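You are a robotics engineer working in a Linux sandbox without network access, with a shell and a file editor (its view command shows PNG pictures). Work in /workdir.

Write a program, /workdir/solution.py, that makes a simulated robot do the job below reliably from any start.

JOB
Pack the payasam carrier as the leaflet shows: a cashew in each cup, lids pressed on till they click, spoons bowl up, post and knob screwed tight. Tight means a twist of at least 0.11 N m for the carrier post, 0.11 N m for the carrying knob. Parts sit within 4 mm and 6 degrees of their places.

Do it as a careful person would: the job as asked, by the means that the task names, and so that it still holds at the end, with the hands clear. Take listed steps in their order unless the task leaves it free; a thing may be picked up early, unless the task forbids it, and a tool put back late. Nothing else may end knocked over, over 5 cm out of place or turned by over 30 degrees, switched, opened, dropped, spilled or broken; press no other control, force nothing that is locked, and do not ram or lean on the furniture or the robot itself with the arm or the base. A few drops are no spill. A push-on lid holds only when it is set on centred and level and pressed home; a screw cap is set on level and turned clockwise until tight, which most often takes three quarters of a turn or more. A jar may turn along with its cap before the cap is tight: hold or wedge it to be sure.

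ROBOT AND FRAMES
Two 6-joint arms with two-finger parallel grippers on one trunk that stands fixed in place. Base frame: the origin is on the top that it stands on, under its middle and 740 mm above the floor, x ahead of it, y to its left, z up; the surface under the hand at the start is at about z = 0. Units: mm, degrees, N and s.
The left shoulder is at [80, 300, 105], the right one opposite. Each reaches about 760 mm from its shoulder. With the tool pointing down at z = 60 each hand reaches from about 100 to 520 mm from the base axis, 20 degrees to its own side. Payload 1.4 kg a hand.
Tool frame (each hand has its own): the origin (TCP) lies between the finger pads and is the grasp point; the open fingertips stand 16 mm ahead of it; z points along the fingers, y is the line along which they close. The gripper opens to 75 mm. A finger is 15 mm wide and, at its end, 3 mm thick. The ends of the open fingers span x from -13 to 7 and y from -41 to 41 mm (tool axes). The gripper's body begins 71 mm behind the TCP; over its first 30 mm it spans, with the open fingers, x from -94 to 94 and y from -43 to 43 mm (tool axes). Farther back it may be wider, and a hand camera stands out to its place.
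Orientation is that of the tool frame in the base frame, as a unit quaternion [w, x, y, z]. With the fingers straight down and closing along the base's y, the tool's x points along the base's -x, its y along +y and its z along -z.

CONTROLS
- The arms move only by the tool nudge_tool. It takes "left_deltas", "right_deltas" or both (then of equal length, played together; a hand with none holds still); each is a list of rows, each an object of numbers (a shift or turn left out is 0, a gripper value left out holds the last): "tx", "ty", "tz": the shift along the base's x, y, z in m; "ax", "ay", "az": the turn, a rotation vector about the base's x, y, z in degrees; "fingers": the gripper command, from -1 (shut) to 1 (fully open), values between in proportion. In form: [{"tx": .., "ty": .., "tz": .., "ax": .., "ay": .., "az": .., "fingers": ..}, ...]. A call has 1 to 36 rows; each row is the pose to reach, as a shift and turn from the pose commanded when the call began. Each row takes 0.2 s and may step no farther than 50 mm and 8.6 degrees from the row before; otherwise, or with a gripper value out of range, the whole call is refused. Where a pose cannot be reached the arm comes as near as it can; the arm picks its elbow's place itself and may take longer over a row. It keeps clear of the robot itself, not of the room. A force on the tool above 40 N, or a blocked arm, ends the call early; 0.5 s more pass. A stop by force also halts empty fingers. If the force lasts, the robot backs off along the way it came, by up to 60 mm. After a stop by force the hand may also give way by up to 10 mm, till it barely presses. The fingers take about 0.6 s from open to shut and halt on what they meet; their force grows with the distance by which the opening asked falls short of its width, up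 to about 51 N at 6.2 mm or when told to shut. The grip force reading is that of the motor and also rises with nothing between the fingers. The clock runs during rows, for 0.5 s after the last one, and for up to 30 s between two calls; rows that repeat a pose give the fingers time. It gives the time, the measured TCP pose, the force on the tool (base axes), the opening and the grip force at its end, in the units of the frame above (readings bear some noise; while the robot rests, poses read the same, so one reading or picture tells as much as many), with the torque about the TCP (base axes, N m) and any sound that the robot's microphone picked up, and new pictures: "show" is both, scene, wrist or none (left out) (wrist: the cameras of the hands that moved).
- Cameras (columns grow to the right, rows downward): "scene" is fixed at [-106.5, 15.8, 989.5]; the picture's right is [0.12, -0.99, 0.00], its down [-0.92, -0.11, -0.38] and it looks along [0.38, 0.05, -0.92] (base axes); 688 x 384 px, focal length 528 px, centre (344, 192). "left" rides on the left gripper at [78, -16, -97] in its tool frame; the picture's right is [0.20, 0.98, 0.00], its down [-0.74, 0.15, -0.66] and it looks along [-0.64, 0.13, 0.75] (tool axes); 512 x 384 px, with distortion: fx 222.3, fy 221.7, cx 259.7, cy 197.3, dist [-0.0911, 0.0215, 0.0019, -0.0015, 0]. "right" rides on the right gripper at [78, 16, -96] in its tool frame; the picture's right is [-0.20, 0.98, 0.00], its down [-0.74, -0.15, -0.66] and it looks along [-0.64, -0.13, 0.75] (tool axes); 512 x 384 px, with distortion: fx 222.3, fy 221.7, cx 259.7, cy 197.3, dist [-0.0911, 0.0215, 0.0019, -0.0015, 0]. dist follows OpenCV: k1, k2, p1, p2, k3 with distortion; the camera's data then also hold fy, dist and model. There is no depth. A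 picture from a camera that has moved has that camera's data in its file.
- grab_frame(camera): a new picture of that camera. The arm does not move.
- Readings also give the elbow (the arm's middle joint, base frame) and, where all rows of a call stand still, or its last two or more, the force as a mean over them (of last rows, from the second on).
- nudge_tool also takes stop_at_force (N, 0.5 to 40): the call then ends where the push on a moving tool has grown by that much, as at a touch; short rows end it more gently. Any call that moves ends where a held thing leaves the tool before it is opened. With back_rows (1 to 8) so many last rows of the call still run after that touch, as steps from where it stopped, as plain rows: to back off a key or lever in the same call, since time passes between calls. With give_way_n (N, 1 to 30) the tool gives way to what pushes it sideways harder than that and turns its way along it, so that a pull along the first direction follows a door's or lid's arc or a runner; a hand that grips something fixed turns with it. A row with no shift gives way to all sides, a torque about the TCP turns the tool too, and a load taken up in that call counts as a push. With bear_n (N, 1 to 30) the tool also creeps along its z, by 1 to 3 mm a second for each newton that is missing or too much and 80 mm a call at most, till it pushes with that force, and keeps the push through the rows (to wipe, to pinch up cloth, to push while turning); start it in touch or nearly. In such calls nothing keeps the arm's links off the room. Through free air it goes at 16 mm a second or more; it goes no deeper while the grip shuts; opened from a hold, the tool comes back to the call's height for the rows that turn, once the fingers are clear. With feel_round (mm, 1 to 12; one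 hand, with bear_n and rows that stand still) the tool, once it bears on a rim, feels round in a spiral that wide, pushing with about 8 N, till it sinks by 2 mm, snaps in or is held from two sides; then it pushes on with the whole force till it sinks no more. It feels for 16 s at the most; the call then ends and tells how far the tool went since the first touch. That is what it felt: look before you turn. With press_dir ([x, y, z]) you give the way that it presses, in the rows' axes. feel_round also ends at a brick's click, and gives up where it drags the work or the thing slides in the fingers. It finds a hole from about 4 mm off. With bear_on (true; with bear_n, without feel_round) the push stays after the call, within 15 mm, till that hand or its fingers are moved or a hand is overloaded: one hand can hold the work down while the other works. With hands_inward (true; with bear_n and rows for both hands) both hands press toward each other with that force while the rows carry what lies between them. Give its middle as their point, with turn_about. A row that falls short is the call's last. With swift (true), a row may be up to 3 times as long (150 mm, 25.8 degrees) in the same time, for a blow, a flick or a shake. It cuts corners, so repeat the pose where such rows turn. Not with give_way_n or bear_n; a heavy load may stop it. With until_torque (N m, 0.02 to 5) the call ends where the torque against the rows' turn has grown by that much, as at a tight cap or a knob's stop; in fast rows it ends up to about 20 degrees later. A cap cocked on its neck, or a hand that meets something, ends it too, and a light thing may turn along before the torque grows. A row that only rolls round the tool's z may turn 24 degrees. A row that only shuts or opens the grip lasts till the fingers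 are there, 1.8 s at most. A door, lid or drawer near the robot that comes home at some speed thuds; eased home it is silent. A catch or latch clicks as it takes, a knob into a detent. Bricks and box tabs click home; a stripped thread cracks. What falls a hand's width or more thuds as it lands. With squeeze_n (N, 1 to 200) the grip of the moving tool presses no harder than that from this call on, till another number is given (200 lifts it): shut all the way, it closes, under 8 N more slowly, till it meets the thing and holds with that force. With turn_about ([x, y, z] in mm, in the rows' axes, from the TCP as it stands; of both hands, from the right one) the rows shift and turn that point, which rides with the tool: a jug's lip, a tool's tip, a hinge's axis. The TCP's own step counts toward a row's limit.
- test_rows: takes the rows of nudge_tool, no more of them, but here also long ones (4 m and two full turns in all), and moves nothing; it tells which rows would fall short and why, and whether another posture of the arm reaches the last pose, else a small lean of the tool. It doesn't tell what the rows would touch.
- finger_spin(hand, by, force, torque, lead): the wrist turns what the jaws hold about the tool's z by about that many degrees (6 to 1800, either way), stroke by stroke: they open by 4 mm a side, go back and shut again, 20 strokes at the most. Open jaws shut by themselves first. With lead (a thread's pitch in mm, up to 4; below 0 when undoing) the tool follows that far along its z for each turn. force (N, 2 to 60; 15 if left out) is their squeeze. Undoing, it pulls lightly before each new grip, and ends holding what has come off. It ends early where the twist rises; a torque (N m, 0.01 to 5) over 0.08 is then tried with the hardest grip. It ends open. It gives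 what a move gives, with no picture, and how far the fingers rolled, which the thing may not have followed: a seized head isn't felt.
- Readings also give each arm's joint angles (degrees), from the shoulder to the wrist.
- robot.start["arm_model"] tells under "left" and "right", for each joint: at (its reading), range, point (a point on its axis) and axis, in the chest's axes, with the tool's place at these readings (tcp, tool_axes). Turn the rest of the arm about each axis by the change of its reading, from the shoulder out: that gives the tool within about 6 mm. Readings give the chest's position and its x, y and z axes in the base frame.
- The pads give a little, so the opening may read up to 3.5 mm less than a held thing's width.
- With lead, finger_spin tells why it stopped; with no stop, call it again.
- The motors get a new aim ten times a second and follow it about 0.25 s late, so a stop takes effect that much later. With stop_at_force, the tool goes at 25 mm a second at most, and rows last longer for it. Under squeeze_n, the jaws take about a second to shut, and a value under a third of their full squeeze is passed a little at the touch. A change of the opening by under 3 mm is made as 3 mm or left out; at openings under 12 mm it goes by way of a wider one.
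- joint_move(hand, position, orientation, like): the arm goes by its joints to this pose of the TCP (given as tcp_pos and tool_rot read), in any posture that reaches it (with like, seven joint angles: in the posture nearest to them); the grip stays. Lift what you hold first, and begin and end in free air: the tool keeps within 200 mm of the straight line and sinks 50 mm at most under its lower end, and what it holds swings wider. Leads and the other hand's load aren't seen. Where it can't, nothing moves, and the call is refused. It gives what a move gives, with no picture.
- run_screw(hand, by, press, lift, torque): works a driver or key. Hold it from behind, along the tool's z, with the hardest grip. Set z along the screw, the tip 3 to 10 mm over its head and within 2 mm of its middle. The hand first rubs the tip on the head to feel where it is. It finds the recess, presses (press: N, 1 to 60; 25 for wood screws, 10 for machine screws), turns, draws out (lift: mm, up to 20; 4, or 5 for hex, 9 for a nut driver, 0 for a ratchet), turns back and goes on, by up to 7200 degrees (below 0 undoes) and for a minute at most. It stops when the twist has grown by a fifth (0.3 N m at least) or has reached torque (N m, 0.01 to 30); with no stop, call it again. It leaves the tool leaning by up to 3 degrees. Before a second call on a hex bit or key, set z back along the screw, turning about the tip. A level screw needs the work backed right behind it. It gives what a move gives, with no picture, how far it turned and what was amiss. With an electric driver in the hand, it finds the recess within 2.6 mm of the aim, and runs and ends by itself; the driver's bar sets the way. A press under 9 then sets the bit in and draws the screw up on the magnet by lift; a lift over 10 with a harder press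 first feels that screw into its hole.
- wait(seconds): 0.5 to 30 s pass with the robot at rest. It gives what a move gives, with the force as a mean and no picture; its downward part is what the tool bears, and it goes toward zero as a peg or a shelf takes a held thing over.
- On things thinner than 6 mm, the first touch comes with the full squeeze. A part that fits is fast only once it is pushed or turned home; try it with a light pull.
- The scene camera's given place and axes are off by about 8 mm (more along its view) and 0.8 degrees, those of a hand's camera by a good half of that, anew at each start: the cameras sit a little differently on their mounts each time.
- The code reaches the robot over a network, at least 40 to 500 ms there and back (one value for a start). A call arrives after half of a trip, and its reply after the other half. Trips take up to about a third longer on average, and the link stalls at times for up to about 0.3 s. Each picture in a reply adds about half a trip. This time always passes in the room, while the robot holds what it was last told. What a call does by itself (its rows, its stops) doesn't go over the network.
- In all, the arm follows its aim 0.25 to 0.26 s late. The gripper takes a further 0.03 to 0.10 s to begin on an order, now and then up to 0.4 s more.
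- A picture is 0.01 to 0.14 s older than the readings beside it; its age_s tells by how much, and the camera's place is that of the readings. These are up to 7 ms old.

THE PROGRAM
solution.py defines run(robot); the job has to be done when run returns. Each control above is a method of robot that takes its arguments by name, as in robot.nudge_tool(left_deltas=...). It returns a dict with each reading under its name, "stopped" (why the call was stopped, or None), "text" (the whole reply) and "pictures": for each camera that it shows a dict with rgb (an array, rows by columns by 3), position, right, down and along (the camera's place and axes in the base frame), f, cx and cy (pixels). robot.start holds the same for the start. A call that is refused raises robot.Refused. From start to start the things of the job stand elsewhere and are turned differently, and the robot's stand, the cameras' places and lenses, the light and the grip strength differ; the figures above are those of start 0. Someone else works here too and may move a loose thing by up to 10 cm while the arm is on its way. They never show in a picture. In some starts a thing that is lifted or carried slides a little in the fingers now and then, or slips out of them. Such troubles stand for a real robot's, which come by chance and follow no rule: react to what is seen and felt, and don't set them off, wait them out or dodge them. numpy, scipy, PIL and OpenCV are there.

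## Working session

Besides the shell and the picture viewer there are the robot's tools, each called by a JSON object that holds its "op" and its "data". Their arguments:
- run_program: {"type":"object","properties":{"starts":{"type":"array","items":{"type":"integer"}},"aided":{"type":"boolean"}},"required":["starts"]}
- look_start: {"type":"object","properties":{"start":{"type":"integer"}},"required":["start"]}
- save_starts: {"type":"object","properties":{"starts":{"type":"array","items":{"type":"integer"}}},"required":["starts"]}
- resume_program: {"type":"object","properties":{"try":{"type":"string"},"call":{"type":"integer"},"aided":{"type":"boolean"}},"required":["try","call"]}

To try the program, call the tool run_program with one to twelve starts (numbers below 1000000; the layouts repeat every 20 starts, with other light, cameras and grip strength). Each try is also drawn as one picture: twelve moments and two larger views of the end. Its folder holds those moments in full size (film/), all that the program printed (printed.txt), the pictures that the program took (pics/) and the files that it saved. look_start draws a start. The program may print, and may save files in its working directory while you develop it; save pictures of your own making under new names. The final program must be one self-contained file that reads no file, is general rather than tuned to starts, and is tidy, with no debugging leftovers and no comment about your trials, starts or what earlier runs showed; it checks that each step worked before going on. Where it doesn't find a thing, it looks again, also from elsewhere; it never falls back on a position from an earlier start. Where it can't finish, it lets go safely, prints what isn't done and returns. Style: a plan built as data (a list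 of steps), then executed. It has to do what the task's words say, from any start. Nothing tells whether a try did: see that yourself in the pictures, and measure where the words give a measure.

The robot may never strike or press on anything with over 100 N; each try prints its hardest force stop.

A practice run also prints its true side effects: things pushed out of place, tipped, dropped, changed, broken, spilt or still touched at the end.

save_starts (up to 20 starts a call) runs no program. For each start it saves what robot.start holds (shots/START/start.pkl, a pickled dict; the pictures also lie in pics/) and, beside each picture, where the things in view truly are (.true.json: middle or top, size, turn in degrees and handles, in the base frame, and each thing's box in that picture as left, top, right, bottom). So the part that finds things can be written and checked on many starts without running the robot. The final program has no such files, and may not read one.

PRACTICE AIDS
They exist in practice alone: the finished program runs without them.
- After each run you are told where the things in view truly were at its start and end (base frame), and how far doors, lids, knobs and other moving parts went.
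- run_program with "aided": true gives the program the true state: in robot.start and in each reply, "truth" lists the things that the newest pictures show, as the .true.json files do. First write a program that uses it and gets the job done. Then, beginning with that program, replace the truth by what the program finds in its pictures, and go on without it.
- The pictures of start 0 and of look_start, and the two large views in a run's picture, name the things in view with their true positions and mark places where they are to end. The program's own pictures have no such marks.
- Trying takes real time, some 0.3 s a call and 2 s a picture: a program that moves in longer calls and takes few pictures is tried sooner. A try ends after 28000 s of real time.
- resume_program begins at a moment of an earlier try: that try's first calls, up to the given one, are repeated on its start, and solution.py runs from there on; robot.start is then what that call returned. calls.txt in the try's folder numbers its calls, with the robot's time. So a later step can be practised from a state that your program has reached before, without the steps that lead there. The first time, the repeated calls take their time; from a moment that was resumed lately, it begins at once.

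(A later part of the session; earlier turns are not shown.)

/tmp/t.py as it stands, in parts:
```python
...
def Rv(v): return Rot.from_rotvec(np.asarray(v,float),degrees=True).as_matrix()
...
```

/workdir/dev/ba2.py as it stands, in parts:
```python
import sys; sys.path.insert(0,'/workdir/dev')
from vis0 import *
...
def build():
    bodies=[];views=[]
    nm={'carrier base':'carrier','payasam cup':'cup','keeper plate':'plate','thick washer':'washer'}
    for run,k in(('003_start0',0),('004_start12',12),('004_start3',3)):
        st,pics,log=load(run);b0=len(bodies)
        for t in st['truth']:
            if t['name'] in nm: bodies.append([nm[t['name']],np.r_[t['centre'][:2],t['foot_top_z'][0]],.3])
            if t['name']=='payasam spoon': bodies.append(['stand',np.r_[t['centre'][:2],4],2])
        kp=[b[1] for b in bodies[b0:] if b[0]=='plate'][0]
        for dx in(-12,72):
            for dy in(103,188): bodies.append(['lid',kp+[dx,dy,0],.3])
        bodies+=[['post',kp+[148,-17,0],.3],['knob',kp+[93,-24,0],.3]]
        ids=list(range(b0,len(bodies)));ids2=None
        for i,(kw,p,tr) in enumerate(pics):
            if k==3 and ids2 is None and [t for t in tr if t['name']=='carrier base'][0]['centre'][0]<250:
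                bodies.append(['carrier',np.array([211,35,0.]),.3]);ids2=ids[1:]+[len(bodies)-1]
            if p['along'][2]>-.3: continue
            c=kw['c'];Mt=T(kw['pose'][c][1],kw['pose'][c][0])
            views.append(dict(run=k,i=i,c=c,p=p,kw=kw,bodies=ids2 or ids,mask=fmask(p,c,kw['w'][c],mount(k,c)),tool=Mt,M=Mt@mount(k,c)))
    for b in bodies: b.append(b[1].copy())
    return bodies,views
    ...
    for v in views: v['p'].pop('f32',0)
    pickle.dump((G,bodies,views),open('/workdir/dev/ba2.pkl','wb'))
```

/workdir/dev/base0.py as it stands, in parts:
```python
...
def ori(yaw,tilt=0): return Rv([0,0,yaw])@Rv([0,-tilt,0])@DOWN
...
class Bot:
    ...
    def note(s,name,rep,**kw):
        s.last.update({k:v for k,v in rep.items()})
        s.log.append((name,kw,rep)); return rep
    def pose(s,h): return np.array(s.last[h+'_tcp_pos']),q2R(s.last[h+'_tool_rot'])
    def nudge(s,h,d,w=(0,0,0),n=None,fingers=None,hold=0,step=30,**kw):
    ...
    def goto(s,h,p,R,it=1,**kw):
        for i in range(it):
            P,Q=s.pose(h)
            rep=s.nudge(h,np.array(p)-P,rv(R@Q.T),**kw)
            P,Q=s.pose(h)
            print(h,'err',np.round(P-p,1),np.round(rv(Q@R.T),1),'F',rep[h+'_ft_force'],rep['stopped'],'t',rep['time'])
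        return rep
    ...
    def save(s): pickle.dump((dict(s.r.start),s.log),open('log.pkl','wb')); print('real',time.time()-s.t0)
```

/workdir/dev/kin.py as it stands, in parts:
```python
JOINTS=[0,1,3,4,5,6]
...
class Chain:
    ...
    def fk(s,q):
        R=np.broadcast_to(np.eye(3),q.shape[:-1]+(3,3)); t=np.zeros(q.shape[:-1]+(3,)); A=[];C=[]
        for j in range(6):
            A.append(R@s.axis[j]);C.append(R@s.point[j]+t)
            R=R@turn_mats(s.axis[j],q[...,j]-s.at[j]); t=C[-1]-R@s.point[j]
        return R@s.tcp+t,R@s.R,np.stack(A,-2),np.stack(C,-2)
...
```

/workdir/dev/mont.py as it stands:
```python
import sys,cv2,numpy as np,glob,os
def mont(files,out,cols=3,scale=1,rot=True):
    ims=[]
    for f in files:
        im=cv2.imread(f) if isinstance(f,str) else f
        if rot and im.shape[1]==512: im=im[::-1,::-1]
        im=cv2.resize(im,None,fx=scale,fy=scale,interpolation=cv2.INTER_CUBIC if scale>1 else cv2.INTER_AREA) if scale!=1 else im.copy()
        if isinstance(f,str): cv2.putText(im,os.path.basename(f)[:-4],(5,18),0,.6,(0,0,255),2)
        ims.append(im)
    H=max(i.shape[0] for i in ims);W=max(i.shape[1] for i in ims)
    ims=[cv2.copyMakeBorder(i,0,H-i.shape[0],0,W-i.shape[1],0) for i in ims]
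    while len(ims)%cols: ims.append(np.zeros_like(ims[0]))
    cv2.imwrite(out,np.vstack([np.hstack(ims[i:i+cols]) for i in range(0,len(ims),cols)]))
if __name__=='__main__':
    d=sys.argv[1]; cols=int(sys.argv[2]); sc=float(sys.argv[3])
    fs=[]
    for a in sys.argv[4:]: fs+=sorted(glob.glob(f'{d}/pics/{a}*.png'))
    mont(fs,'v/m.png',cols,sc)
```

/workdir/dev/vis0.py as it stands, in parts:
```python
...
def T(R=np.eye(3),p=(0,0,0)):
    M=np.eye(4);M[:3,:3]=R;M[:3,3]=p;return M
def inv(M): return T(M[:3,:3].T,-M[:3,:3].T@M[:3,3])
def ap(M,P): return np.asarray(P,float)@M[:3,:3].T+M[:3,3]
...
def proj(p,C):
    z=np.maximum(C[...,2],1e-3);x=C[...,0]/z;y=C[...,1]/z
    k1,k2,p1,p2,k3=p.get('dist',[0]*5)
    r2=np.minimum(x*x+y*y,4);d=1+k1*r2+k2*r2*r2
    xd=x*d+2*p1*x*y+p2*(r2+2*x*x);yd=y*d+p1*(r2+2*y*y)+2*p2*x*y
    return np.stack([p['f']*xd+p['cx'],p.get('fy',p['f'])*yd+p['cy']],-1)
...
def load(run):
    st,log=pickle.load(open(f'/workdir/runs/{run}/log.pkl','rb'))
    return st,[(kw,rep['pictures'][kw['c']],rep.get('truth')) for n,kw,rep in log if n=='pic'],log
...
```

```bash
cd /workdir; cat > dev/fr2.py <<'EOF'
import pickle,numpy as np
np.set_printoptions(suppress=True,linewidth=220)
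st,log=pickle.load(open('runs/005_start0/log.pkl','rb'))
J=[0,1,3,4,5,6]
q=np.array([np.array(r['right_joint angles'])[J] for n,k,r in log]);d=np.diff(q,axis=0)
print(d[:4].round(2)); print(log[5][2]['text'][:1200])
for j in range(6):
    s=d[4+18*j:4+18*j+18]; print(j,s[:,j].round(2),'others',abs(np.delete(s,j,1)).max().round(2))
for k in range(113,153): print(log[k][1]['dq'].round(2),d[k-1].round(2))
print(st['arm_model']['right']['range'])
EOF
python3 dev/fr2.py
```

```text
[[35.6 10.8 -2.  -9.2  2.4  5.3]
 [ 0.   0.   0.   0.   0.   0. ]
 [ 0.   0.   0.   0.   0.   0. ]
 [ 0.   0.   0.   0.   0.   0. ]]
time: 6.8
left_tcp_pos: [395.7, 295.3, 121.3]
left_tool_rot: [-0.004, 0.0, 1.0, -0.003]
left_ft_force: [-0.2, -0.4, 0.4]
left_ft_torque: [0.01, 0.0, 0.01]
left_grip_width: 74.9
left_finger_force: 0.0
left_joint angles: [0.5, 24.7, 0.0, 75.4, 80.4, 89.6, 0.5]
left_elbow: [190.0, 299.0, 344.9]
right_tcp_pos: [322.8, -100.9, 146.4]
right_tool_rot: [0.167, -0.256, 0.951, 0.043]
right_ft_force: [-2.7, -2.6, -2.1]
right_ft_torque: [0.0, 0.06, 0.06]
right_grip_width: 74.9
right_finger_force: 0.0
right_joint angles: [37.6, 4.0, 0.0, 95.5, 60.8, 92.7, 7.0]
right_elbow: [90.0, -276.9, 368.0]
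right joints allow a turn about the tool's z of: [110.0, -130.0]
chest position: [-0.0, 0.0, 105.0]
chest axes: [[1.0, 0.0, 0.0], [0.0, 1.0, 0.0], [0.0, 0.0, 1.0]]
0 [ 0.2  0.1  0.2  0.1  0.1  0.2  0.3  0.2  0.  -0.1 -0.1 -0.1 -0.1 -0.2 -0.3 -0.1 -0.4 -0.1] others 0.2
1 [ 0.   0.   0.   0.7  0.   0.   0.4  0.2  0.   0.  -0.1  0.1 -0.1 -0.2  0.   0.  -0.3 -0.2] others 0.3
2 [ 0.   0.   0.1  0.1  0.3  0.4  0.   0.2  0.   0.  -0.1  0.  -0.4  0.  -0.1 -0.1 -0.2 -0.1] others 0.3
3 [ 0.   0.1  0.   0.5 -0.1  0.3  0.   0.1  0.   0.   0.   0.  -0.2  0.  -0.1  0.  -0.2 -0.5] others 0.1
4 [ 0.   0.1  0.   0.4  0.   0.   0.8  0.   0.  -0.1  0.   0.  -0.3  0.   0.  -0.7  0.   0. ] others 0.2
5 [ 0.1  0.2  0.2  0.   0.1  0.   0.5  0.2  0.  -0.1  0.   0.  -0.2  0.  -0.1 -0.3  0.  -0.7] others 0.4
[ 0.06 -0.07  0.32  0.05 -0.27  0.18] [0.1 0.  0.  0.  0.  0.2]
[ 0.65  0.47 -0.35 -0.63 -0.31  0.02] [ 0.6  0.   0.  -0.3 -0.1 -0.1]
[-1.16 -0.11 -0.62 -0.37 -0.27 -0.16] [-0.6  0.  -0.1 -0.3 -0.2  0.1]
[ 0.21  0.52 -0.06  0.68 -0.33  0.18] [ 0.   0.4 -0.3 -0.1 -0.4  0. ]
[ 0.45  0.05 -0.37 -0.46 -0.23  0.11] [ 0.1  0.1 -0.4  0.  -0.6  0. ]
[-0.5  -0.1  -0.08  0.27  0.11  0.18] [-0.3  0.1 -0.3  0.   0.   0.1]
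[-0.33 -0.06  0.39  0.75 -0.63  0.76] [-0.4  0.   0.   0.6 -0.4  0.4]
[ 0.67  0.39  0.13 -0.16  0.73  0.98] [0.3 0.  0.  0.  0.4 0.9]
[ 0.9   0.66  0.18 -0.6  -0.    0.33] [0.8 1.1 0.  0.  0.  0.6]
[-0.64  0.2   0.21  0.35 -0.59 -0.33] [-0.3  0.   0.2 -0.2 -0.2 -0.1]
[-0.22 -0.58  0.87 -0.25  0.16 -0.13] [-0.1  0.   1.  -0.2  0.   0. ]
[ 0.79  0.66  0.32 -1.1   0.03  0.34] [ 0.3  0.   0.  -0.7 -0.2  0. ]
[ 0.5  -0.31  0.91 -0.66 -0.33  0.47] [ 0.3  0.   1.2 -0.7 -0.3  0.2]
[ 0.02  1.    0.09 -0.32 -0.19 -0.55] [ 0.1  0.6  0.2 -0.6  0.   0. ]
[-0.64  0.32  0.29  0.65 -0.38  0.84] [-0.3  0.7  0.   0.2 -0.6  0.1]
[-0.14  0.79 -0.22 -0.37  0.12  0.52] [ 0.   0.3  0.1 -0.1  0.1  0.4]
[ 0.08 -0.29 -0.67 -0.7   0.25  0.49] [-0.1  0.1 -0.1  0.   0.1  0.4]
[-0.08 -0.54  0.44 -0.64 -0.36  0.31] [ 0.   0.   0.  -1.  -0.1  0.6]
[-1.13  0.19 -0.29  0.05 -0.04  0.1 ] [-0.8  0.   0.   0.   0.1  0.1]
[ 0.35 -0.38  0.71  0.36  0.42  0.58] [0.2 0.  0.  0.  0.1 0.6]
[ 1.18  1.27  0.11 -2.14 -0.2  -1.15] [ 0.6  0.4  0.1 -1.6 -0.2 -0.3]
[-2.13  0.39 -0.85 -1.54 -1.56  0.4 ] [-1.6  0.6 -0.1 -1.2 -1.3 -0.1]
[ 0.54  1.98 -0.02  1.56  2.1   1.73] [ 0.2  1.7 -0.2  0.4  1.7  1.7]
[-3.55  1.84  0.51  0.64  0.56  0.57] [-3.2  2.4 -0.1  0.5  0.2  0.4]
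[ 0.48 -0.54 -2.85 -0.16 -1.21  1.62] [ 0.2  0.1 -3.2  0.5 -0.1  1.7]
[-0.43  0.13 -1.27 -0.77 -0.02 -2.23] [-0.2  0.  -0.3 -0.5 -0.1 -1.4]
[ 0.45 -0.16 -1.78 -3.6   0.77 -0.45] [ 0.   0.  -1.5 -4.   0.1 -0.9]
[-0.8  -0.35  2.72 -0.07  0.13 -2.23] [-0.3  0.   1.5 -0.3  0.1 -1.8]
[2.47 1.38 1.6  0.07 1.37 0.56] [ 2.   0.6  1.1  0.1  1.3 -0.1]
[ 0.92 -0.23 -2.21  1.54 -2.9  -0.36] [ 1.   0.  -0.2  0.6 -2.3  0. ]
[-0.31 -1.56  0.92 -0.3  -0.66  0.78] [-0.1 -0.6 -0.1  0.1 -0.5  0.2]
[-0.71  2.08  0.53 -0.71 -2.92 -1.96] [-0.3  0.2  0.2 -0.1 -3.  -1.4]
[ 1.63 -0.08 -0.42  2.46 -1.92 -0.88] [ 0.7  0.4  0.   1.6 -2.  -1. ]
[-0.71  0.88 -1.   -0.92 -2.41  1.09] [-0.1  0.9 -0.4 -0.1 -2.3  0.5]
[ 1.21 -0.71  0.25 -1.94 -0.71  2.07] [ 0.8  0.   0.  -1.5 -0.7  1.9]
[ 0.2   3.47 -1.18  0.87 -0.29  0.85] [ 0.4  2.8 -1.   0.  -0.2  1.1]
[-0.01 -0.84 -1.3   4.6  -0.12 -3.02] [ 0.  -0.1 -1.2  4.1 -0.4 -2.4]
[-0.97  1.02 -0.75  2.04  1.5  -0.23] [-0.6  0.4 -1.4  2.3  0.8 -0.4]
[-0.71 -1.51 -1.05 -2.21  1.81  2.39] [-0.7  0.  -0.8 -1.2  1.9  1.8]
[-1.88 -1.77 -2.65 -1.45 -4.66 -1.71] [-1.8 -1.4 -2.2 -2.3 -3.7 -0.5]
[[-148.0, 173.0], [-88.0, 118.0], [0.0, 0.0], [2.0, 175.0], [-88.0, 88.0], [2.0, 178.0], [-118.0, 118.0]]
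```

```bash
cd /workdir; cat dev/base0.py dev/kin.py > solution.py; cat >> solution.py <<'EOF'
def run(robot):
    np.set_printoptions(suppress=True,linewidth=200)
    b=Bot(robot); h='right'
    ch=Chain(robot.start['arm_model'][h],np.array([0,0,105.]))
    b.goto(h,[330,-290,180],ori(0,20)); b.goto(h,[330,-100,150],ori(30,20))
    def J():
        P,Q,A,C=ch.fk(np.array(b.last[h+'_joint angles'])[JOINTS]); return np.vstack([np.radians(np.cross(A,P-C)).T,A.T])
    def rows(X,**kw):
        return b.note('nudge',robot.nudge_tool(**{h+'_deltas':[dict(zip(('tx','ty','tz','ax','ay','az'),map(float,np.r_[x[:3]/1000,x[3:]]))) for x in X]},**kw),h=h,X=X)
    rng=np.random.default_rng(0); c=np.zeros(6); J0=J()
    u=J0@np.array([1,1,-1,-1,1,1.]); print('u',u.round(1))
    def trial(name,f,n=7):
        nonlocal c
        E=[]
        for k in range(n):
            t=np.r_[rng.normal(size=3)*1.5,0,0,0]; d=t-c; c=t
            rows([d+x for x in f]); E.append(b.pose(h)[0]-t[:3])
        E=np.array(E); print(name,'mean',E.mean(0).round(1),'sd',E.std(0).round(2))
    z=np.array([0,0,1.,0,0,0]); y=np.r_[J0[:3,0]/np.linalg.norm(J0[:3,0]),0,0,0]
    trial('plain',[0*u])
    trial('runup fast',[-2*u,-2*u,-2*u,0*u])
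    trial('runup slow',[-2*u,-2*u,-2*u,-1.5*u,-u,-.5*u,0*u])
    trial('runup slow hold',[-2*u,-2*u,-2*u,-1.5*u,-u,-.5*u,0*u,0*u,0*u,0*u])
    trial('z only',[12*z,12*z,12*z,6*z,0*z])
    trial('dither',[u*1.3*(-1)**k*(1-k/10) for k in range(11)])
    trial('dither slow',[u*1.2*(-1)**(k//2)*(1-k//2/6) for k in range(13)])
    # stiffness on the table
    b.goto(h,[190,-120,170],ori(45,10),fingers=-1); b.goto(h,[165,-60,45],ori(60,10))
    for k in range(16):
        r=b.nudge(h,[0,0,-6],hold=2); print(k,b.pose(h)[0],r[h+'_ft_force'],r[h+'_joint angles'],r['stopped'])
        if r[h+'_ft_force'][2]>30 or r['stopped']: break
    for k in range(5):
        r=b.nudge(h,[4,0,0],hold=2); print(k,b.pose(h)[0],r[h+'_ft_force'],r[h+'_joint angles'],r['stopped'])
    b.nudge(h,[0,0,100]); b.save()
EOF
python3 dev/mont.py runs/004_start12 3 1 032_ 036_ 039_; 
```

```text
(no output)
```

{"op": "run_program", "data": {"starts": [0]}}

```text
start 0: the program ran to its end; ended at 132 s after 70 calls; force stops 0; side effects: none; picture: runs/006_start0/film.png
truly, at the start (base frame, mm): carrier base middle [315.0, 70.0, 22.0], turned -90.0 degrees; payasam cup middle [228.0, 220.0, 32.0], turned -132.0 degrees; payasam spoon middle [414.0, -90.0, 56.0], turned -90.0 degrees; payasam cup middle [231.0, 319.0, 32.0], turned 126.0 degrees; fried cashew middle [300.0, 354.0, 9.0], turned -56.0 degrees; payasam spoon middle [414.0, -140.0, 56.0], turned -90.0 degrees; payasam cup middle [406.0, 261.0, 32.0], turned -168.0 degrees; fried cashew middle [306.0, 434.0, 9.0], turned 56.0 degrees; payasam spoon middle [414.0, -190.0, 56.0], turned -90.0 degrees; payasam cup middle [364.0, 337.0, 32.0], turned 93.0 degrees; fried cashew middle [313.0, 249.0, 9.0],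 turned 26.0 degrees; payasam spoon middle [414.0, -240.0, 56.0], turned -90.0 degrees; keeper plate middle [265.0, -283.0, 10.0], turned 90.0 degrees; thick washer middle [368.0, -262.0, 8.0], turned -164.0 degrees; cup lid middle [253.0, -95.0, 10.0], turned 90.0 degrees; cup lid middle [253.0, -180.0, 10.0], turned 90.0 degrees
truly, at the end (base frame, mm): carrier base middle [315.0, 70.0, 22.0], turned -90.0 degrees; payasam cup middle [228.0, 220.0, 32.0], turned -132.0 degrees; payasam spoon middle [414.0, -90.0, 56.0], turned -90.0 degrees; payasam cup middle [231.0, 319.0, 32.0], turned 126.0 degrees; fried cashew middle [300.0, 354.0, 9.0], turned -56.0 degrees; payasam spoon middle [414.0, -140.0, 56.0], turned -90.0 degrees; payasam cup middle [406.0, 261.0, 32.0], turned -168.0 degrees; fried cashew middle [306.0, 434.0, 9.0], turned 56.0 degrees; payasam spoon middle [414.0, -190.0, 56.0], turned -90.0 degrees; payasam cup middle [364.0, 337.0, 32.0], turned 93.0 degrees; fried cashew middle [313.0, 249.0, 9.0], turned 26.0 degrees; payasam spoon middle [414.0, -240.0, 56.0], turned -90.0 degrees; thick washer middle [368.0, -262.0, 8.0], turned -164.0 degrees; cup lid middle [253.0, -95.0, 10.0], turned 90.0 degrees; cup lid middle [253.0, -180.0, 10.0], turned 90.0 degrees; cup lid middle [337.0, -95.0, 10.0], turned 90.0 degrees
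right err [ 1.8 -1.6  3. ] [0.3 0.7 0.1] F [4.4, -0.4, 3.4] None t 1.2
right err [-7.  -2.2 -3.5] [-0.2  0.  -0.2] F [-2.0, -3.1, -2.6] None t 3.3
u [ 4.9  8.3  0.4  0.2 -1.2 -0.3]
plain mean [ 326.  -100.2  146.2] sd [2.02 0.95 0.59]
runup fast mean [ 325.8 -102.4  144.6] sd [0.58 0.88 0.77]
runup slow mean [ 325.2 -102.2  145.3] sd [0.71 0.51 0.6 ]
runup slow hold mean [ 325.5 -101.4  145.3] sd [0.82 0.72 0.59]
z only mean [328.4 -98.6 148.7] sd [0.71 0.82 0.65]
dither mean [328.1 -98.7 145.6] sd [0.78 0.85 0.48]
dither slow mean [328.3 -98.8 145.8] sd [0.68 0.53 0.56]
right err [5.9 1.9 1.1] [ 0.6 -0.9 -0. ] F [2.0, 0.9, 2.7] None t 108.8
right err [-3.1 -3.2  4. ] [-0.2  0.1 -0.7] F [0.1, -3.7, 1.1] None t 110.5
0 [161.8 -63.2  42.4] [0.8, -0.3, 1.4] [66.4, 0.6, 0.0, 122.2, 47.7, 91.2, 6.9] None
1 [160.9 -61.9  36.6] [0.1, -0.4, 1.8] [66.6, 1.1, 0.0, 123.1, 46.2, 91.2, 6.9] None
2 [161.1 -61.3  30. ] [1.2, 1.1, 1.8] [66.7, 1.8, 0.0, 123.9, 44.7, 91.2, 6.9] None
3 [161.  -61.1  24.6] [0.9, 0.0, 1.1] [66.7, 2.4, 0.0, 124.7, 43.4, 91.2, 6.9] None
4 [161.1 -60.7  20.9] [0.7, 0.6, 5.2] [66.7, 2.8, 0.0, 125.2, 42.4, 91.2, 6.9] None
5 [160.9 -60.6  20.7] [1.1, 1.6, 9.6] [66.7, 2.8, 0.0, 125.3, 42.3, 91.2, 7.0] None
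6 [160.8 -60.5  20.5] [1.2, 2.2, 14.1] [66.8, 2.8, 0.0, 125.3, 42.3, 91.2, 7.0] None
7 [160.6 -60.6  20.3] [0.7, -0.4, 19.7] [66.8, 2.7, 0.0, 125.5, 42.1, 91.2, 7.0] None
8 [160.5 -60.7  20.1] [-0.6, -0.2, 23.4] [66.8, 2.3, 0.0, 125.9, 41.6, 91.2, 7.0] None
9 [160.5 -61.5  18.3] [-0.8, -1.8, 29.7] [66.8, 2.4, 0.0, 126.3, 41.3, 91.2, 7.1] None
10 [158.9 -63.   15.9] [-0.1, -3.4, 32.4] [66.9, 2.7, 0.0, 126.6, 41.2, 91.2, 7.1] None
0 [160.5 -63.1  16.2] [-2.3, -4.4, 32.5] [66.3, 2.7, 0.0, 126.5, 41.2, 90.8, 6.6] None
1 [161.6 -63.   16.4] [-3.6, -5.7, 33.8] [65.7, 2.8, 0.0, 126.3, 41.2, 89.9, 6.1] None
2 [162.5 -62.5  16.8] [-5.6, -4.9, 32.3] [65.0, 3.1, 0.0, 126.0, 41.5, 88.9, 5.6] None
3 [163.  -62.8  16.6] [-4.3, -5.0, 33.0] [64.3, 3.3, 0.0, 125.9, 41.6, 88.0, 5.0] None
4 [163.5 -63.1  16.5] [-5.2, -5.0, 32.9] [63.6, 3.5, 0.0, 125.7, 41.8, 86.9, 4.5] None
real 98.27968764305115
```

View /workdir/v/m.png

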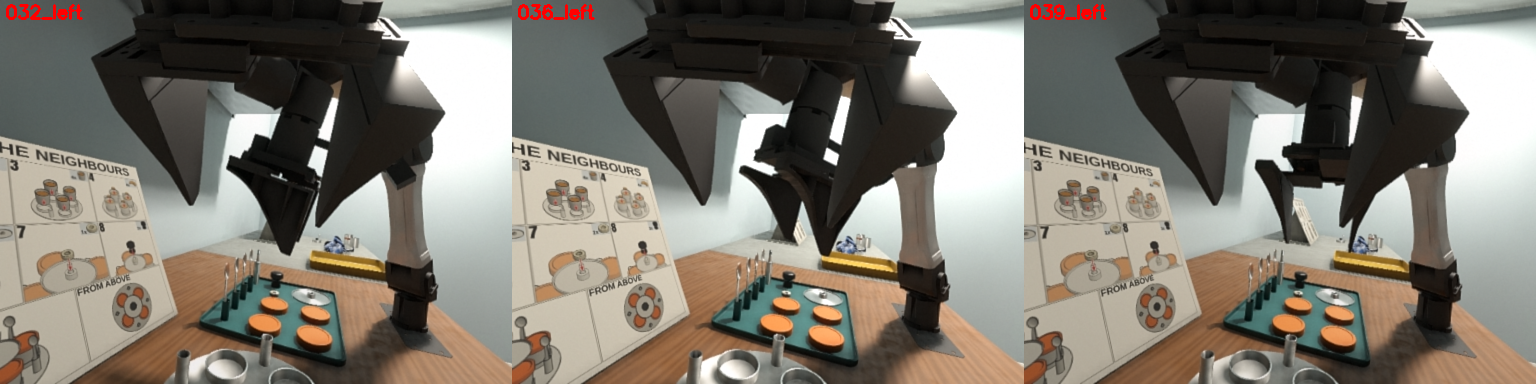

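```bash
cd /workdir; cat > dev/cl.py <<'EOF'
import sys; sys.path.insert(0,'/workdir/dev')
from ba2 import *
G,bodies,views=pickle.load(open('/workdir/dev/ba2.pkl','rb'))
for k,g in G.items(): print(k,{m:round(float(x),2) for m,x in g.items()})
runs={0:'003_start0',12:'004_start12',3:'004_start3'}
ims=[]
for name in('fried cashew','payasam spoon'):
  C=[]
  for k,run in runs.items():
    st,pics,log=load(run)
    for t in st['truth']:
        if t['name']!=name: continue
        for v in views:
            if v['run']!=k or v['n']<200: continue
            c=np.array(t['centre'],float)+[0,0,25*(name=='payasam spoon')];X=ap(inv(v['M']),c);uv=proj(v['p'],X)
            if X[2]>30 and 30<uv[0]<480 and 30<uv[1]<280 and not v['mask'][int(uv[1]),int(uv[0])]: C.append((np.linalg.norm(X),k,v['i'],t,v,c))
  C.sort(key=lambda c:c[0])
  for d,k,i,t,v,c in C[:12]:
    M=v['M'];g=np.linspace(-1,1,240)
    if name=='fried cashew':
        a,b=np.meshgrid(g*24,-g*24);P=ap(T(Rv([0,0,t['yaw']]),c),np.stack([a,b,0*a],-1))
    else:
        a,b=np.meshgrid(g*40,-g*40);P=ap(T(Rv([0,0,t['yaw']]),c),np.stack([a,0*a,b],-1))
    uv=proj(v['p'],ap(inv(M),P)).astype(np.float32);im=cv2.remap(v['p']['rgb'],uv[...,0],uv[...,1],cv2.INTER_CUBIC)[:,:,::-1].copy()
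    e=Rv([0,0,-t['yaw']])@(M[:3,3]-c);cv2.putText(im,f'{k}/{i} {e.round().astype(int)}',(2,12),0,.4,(255,255,255),1);cv2.drawMarker(im,(120,120),(0,0,255),0,8);ims.append(im)
mont(ims,'v/a.png',6,rot=False)
EOF
python3 dev/cl.py
```

```text
carrier {'Rb': 95.82, 'zb': 6.26, 'rr': 40.25, 'rf': 22.76, 'ro': 23.95, 'rt': 24.68, 'zr': 18.69, 'tr': 77.98, 'ti': 6.88, 'to': 7.33, 'zt': 43.38, 'sr': 3.61, 'zs': 17.06}
lid {'r0': 28.62, 'z0': 0.13, 'r1': 28.68, 'z1': 11.73, 'rg': 24.0, 'zg': 12.0}
cup {'r0': 21.44, 'r1': 26.75, 'z1': 52.86, 'r2': 26.08, 'z2': 54.58, 'r3': 24.02, 'z3': 54.6, 'rl': 24.7, 'zl': 39.62}
plate {'r0': 47.3, 'z0': 4.05, 'rh': 10.01, 'zh': 11.54, 'ri': 4.26, 'zp': 1.61}
washer {'r': 10.99, 'z': 7.78, 'ri': 3.99}
post {'r': 8.74, 'z': 60.56, 'rs': 3.66, 'zs': 90.5, 'rt': 2.91, 'zt': 92.0}
knob {'r0': 12.33, 'r1': 9.67, 'z1': 18.91, 'r2': 16.35, 'z2': 25.71, 'z3': 36.83}
stand {'r': 7.07, 'ri': 6.0, 'z': 34.95}
```

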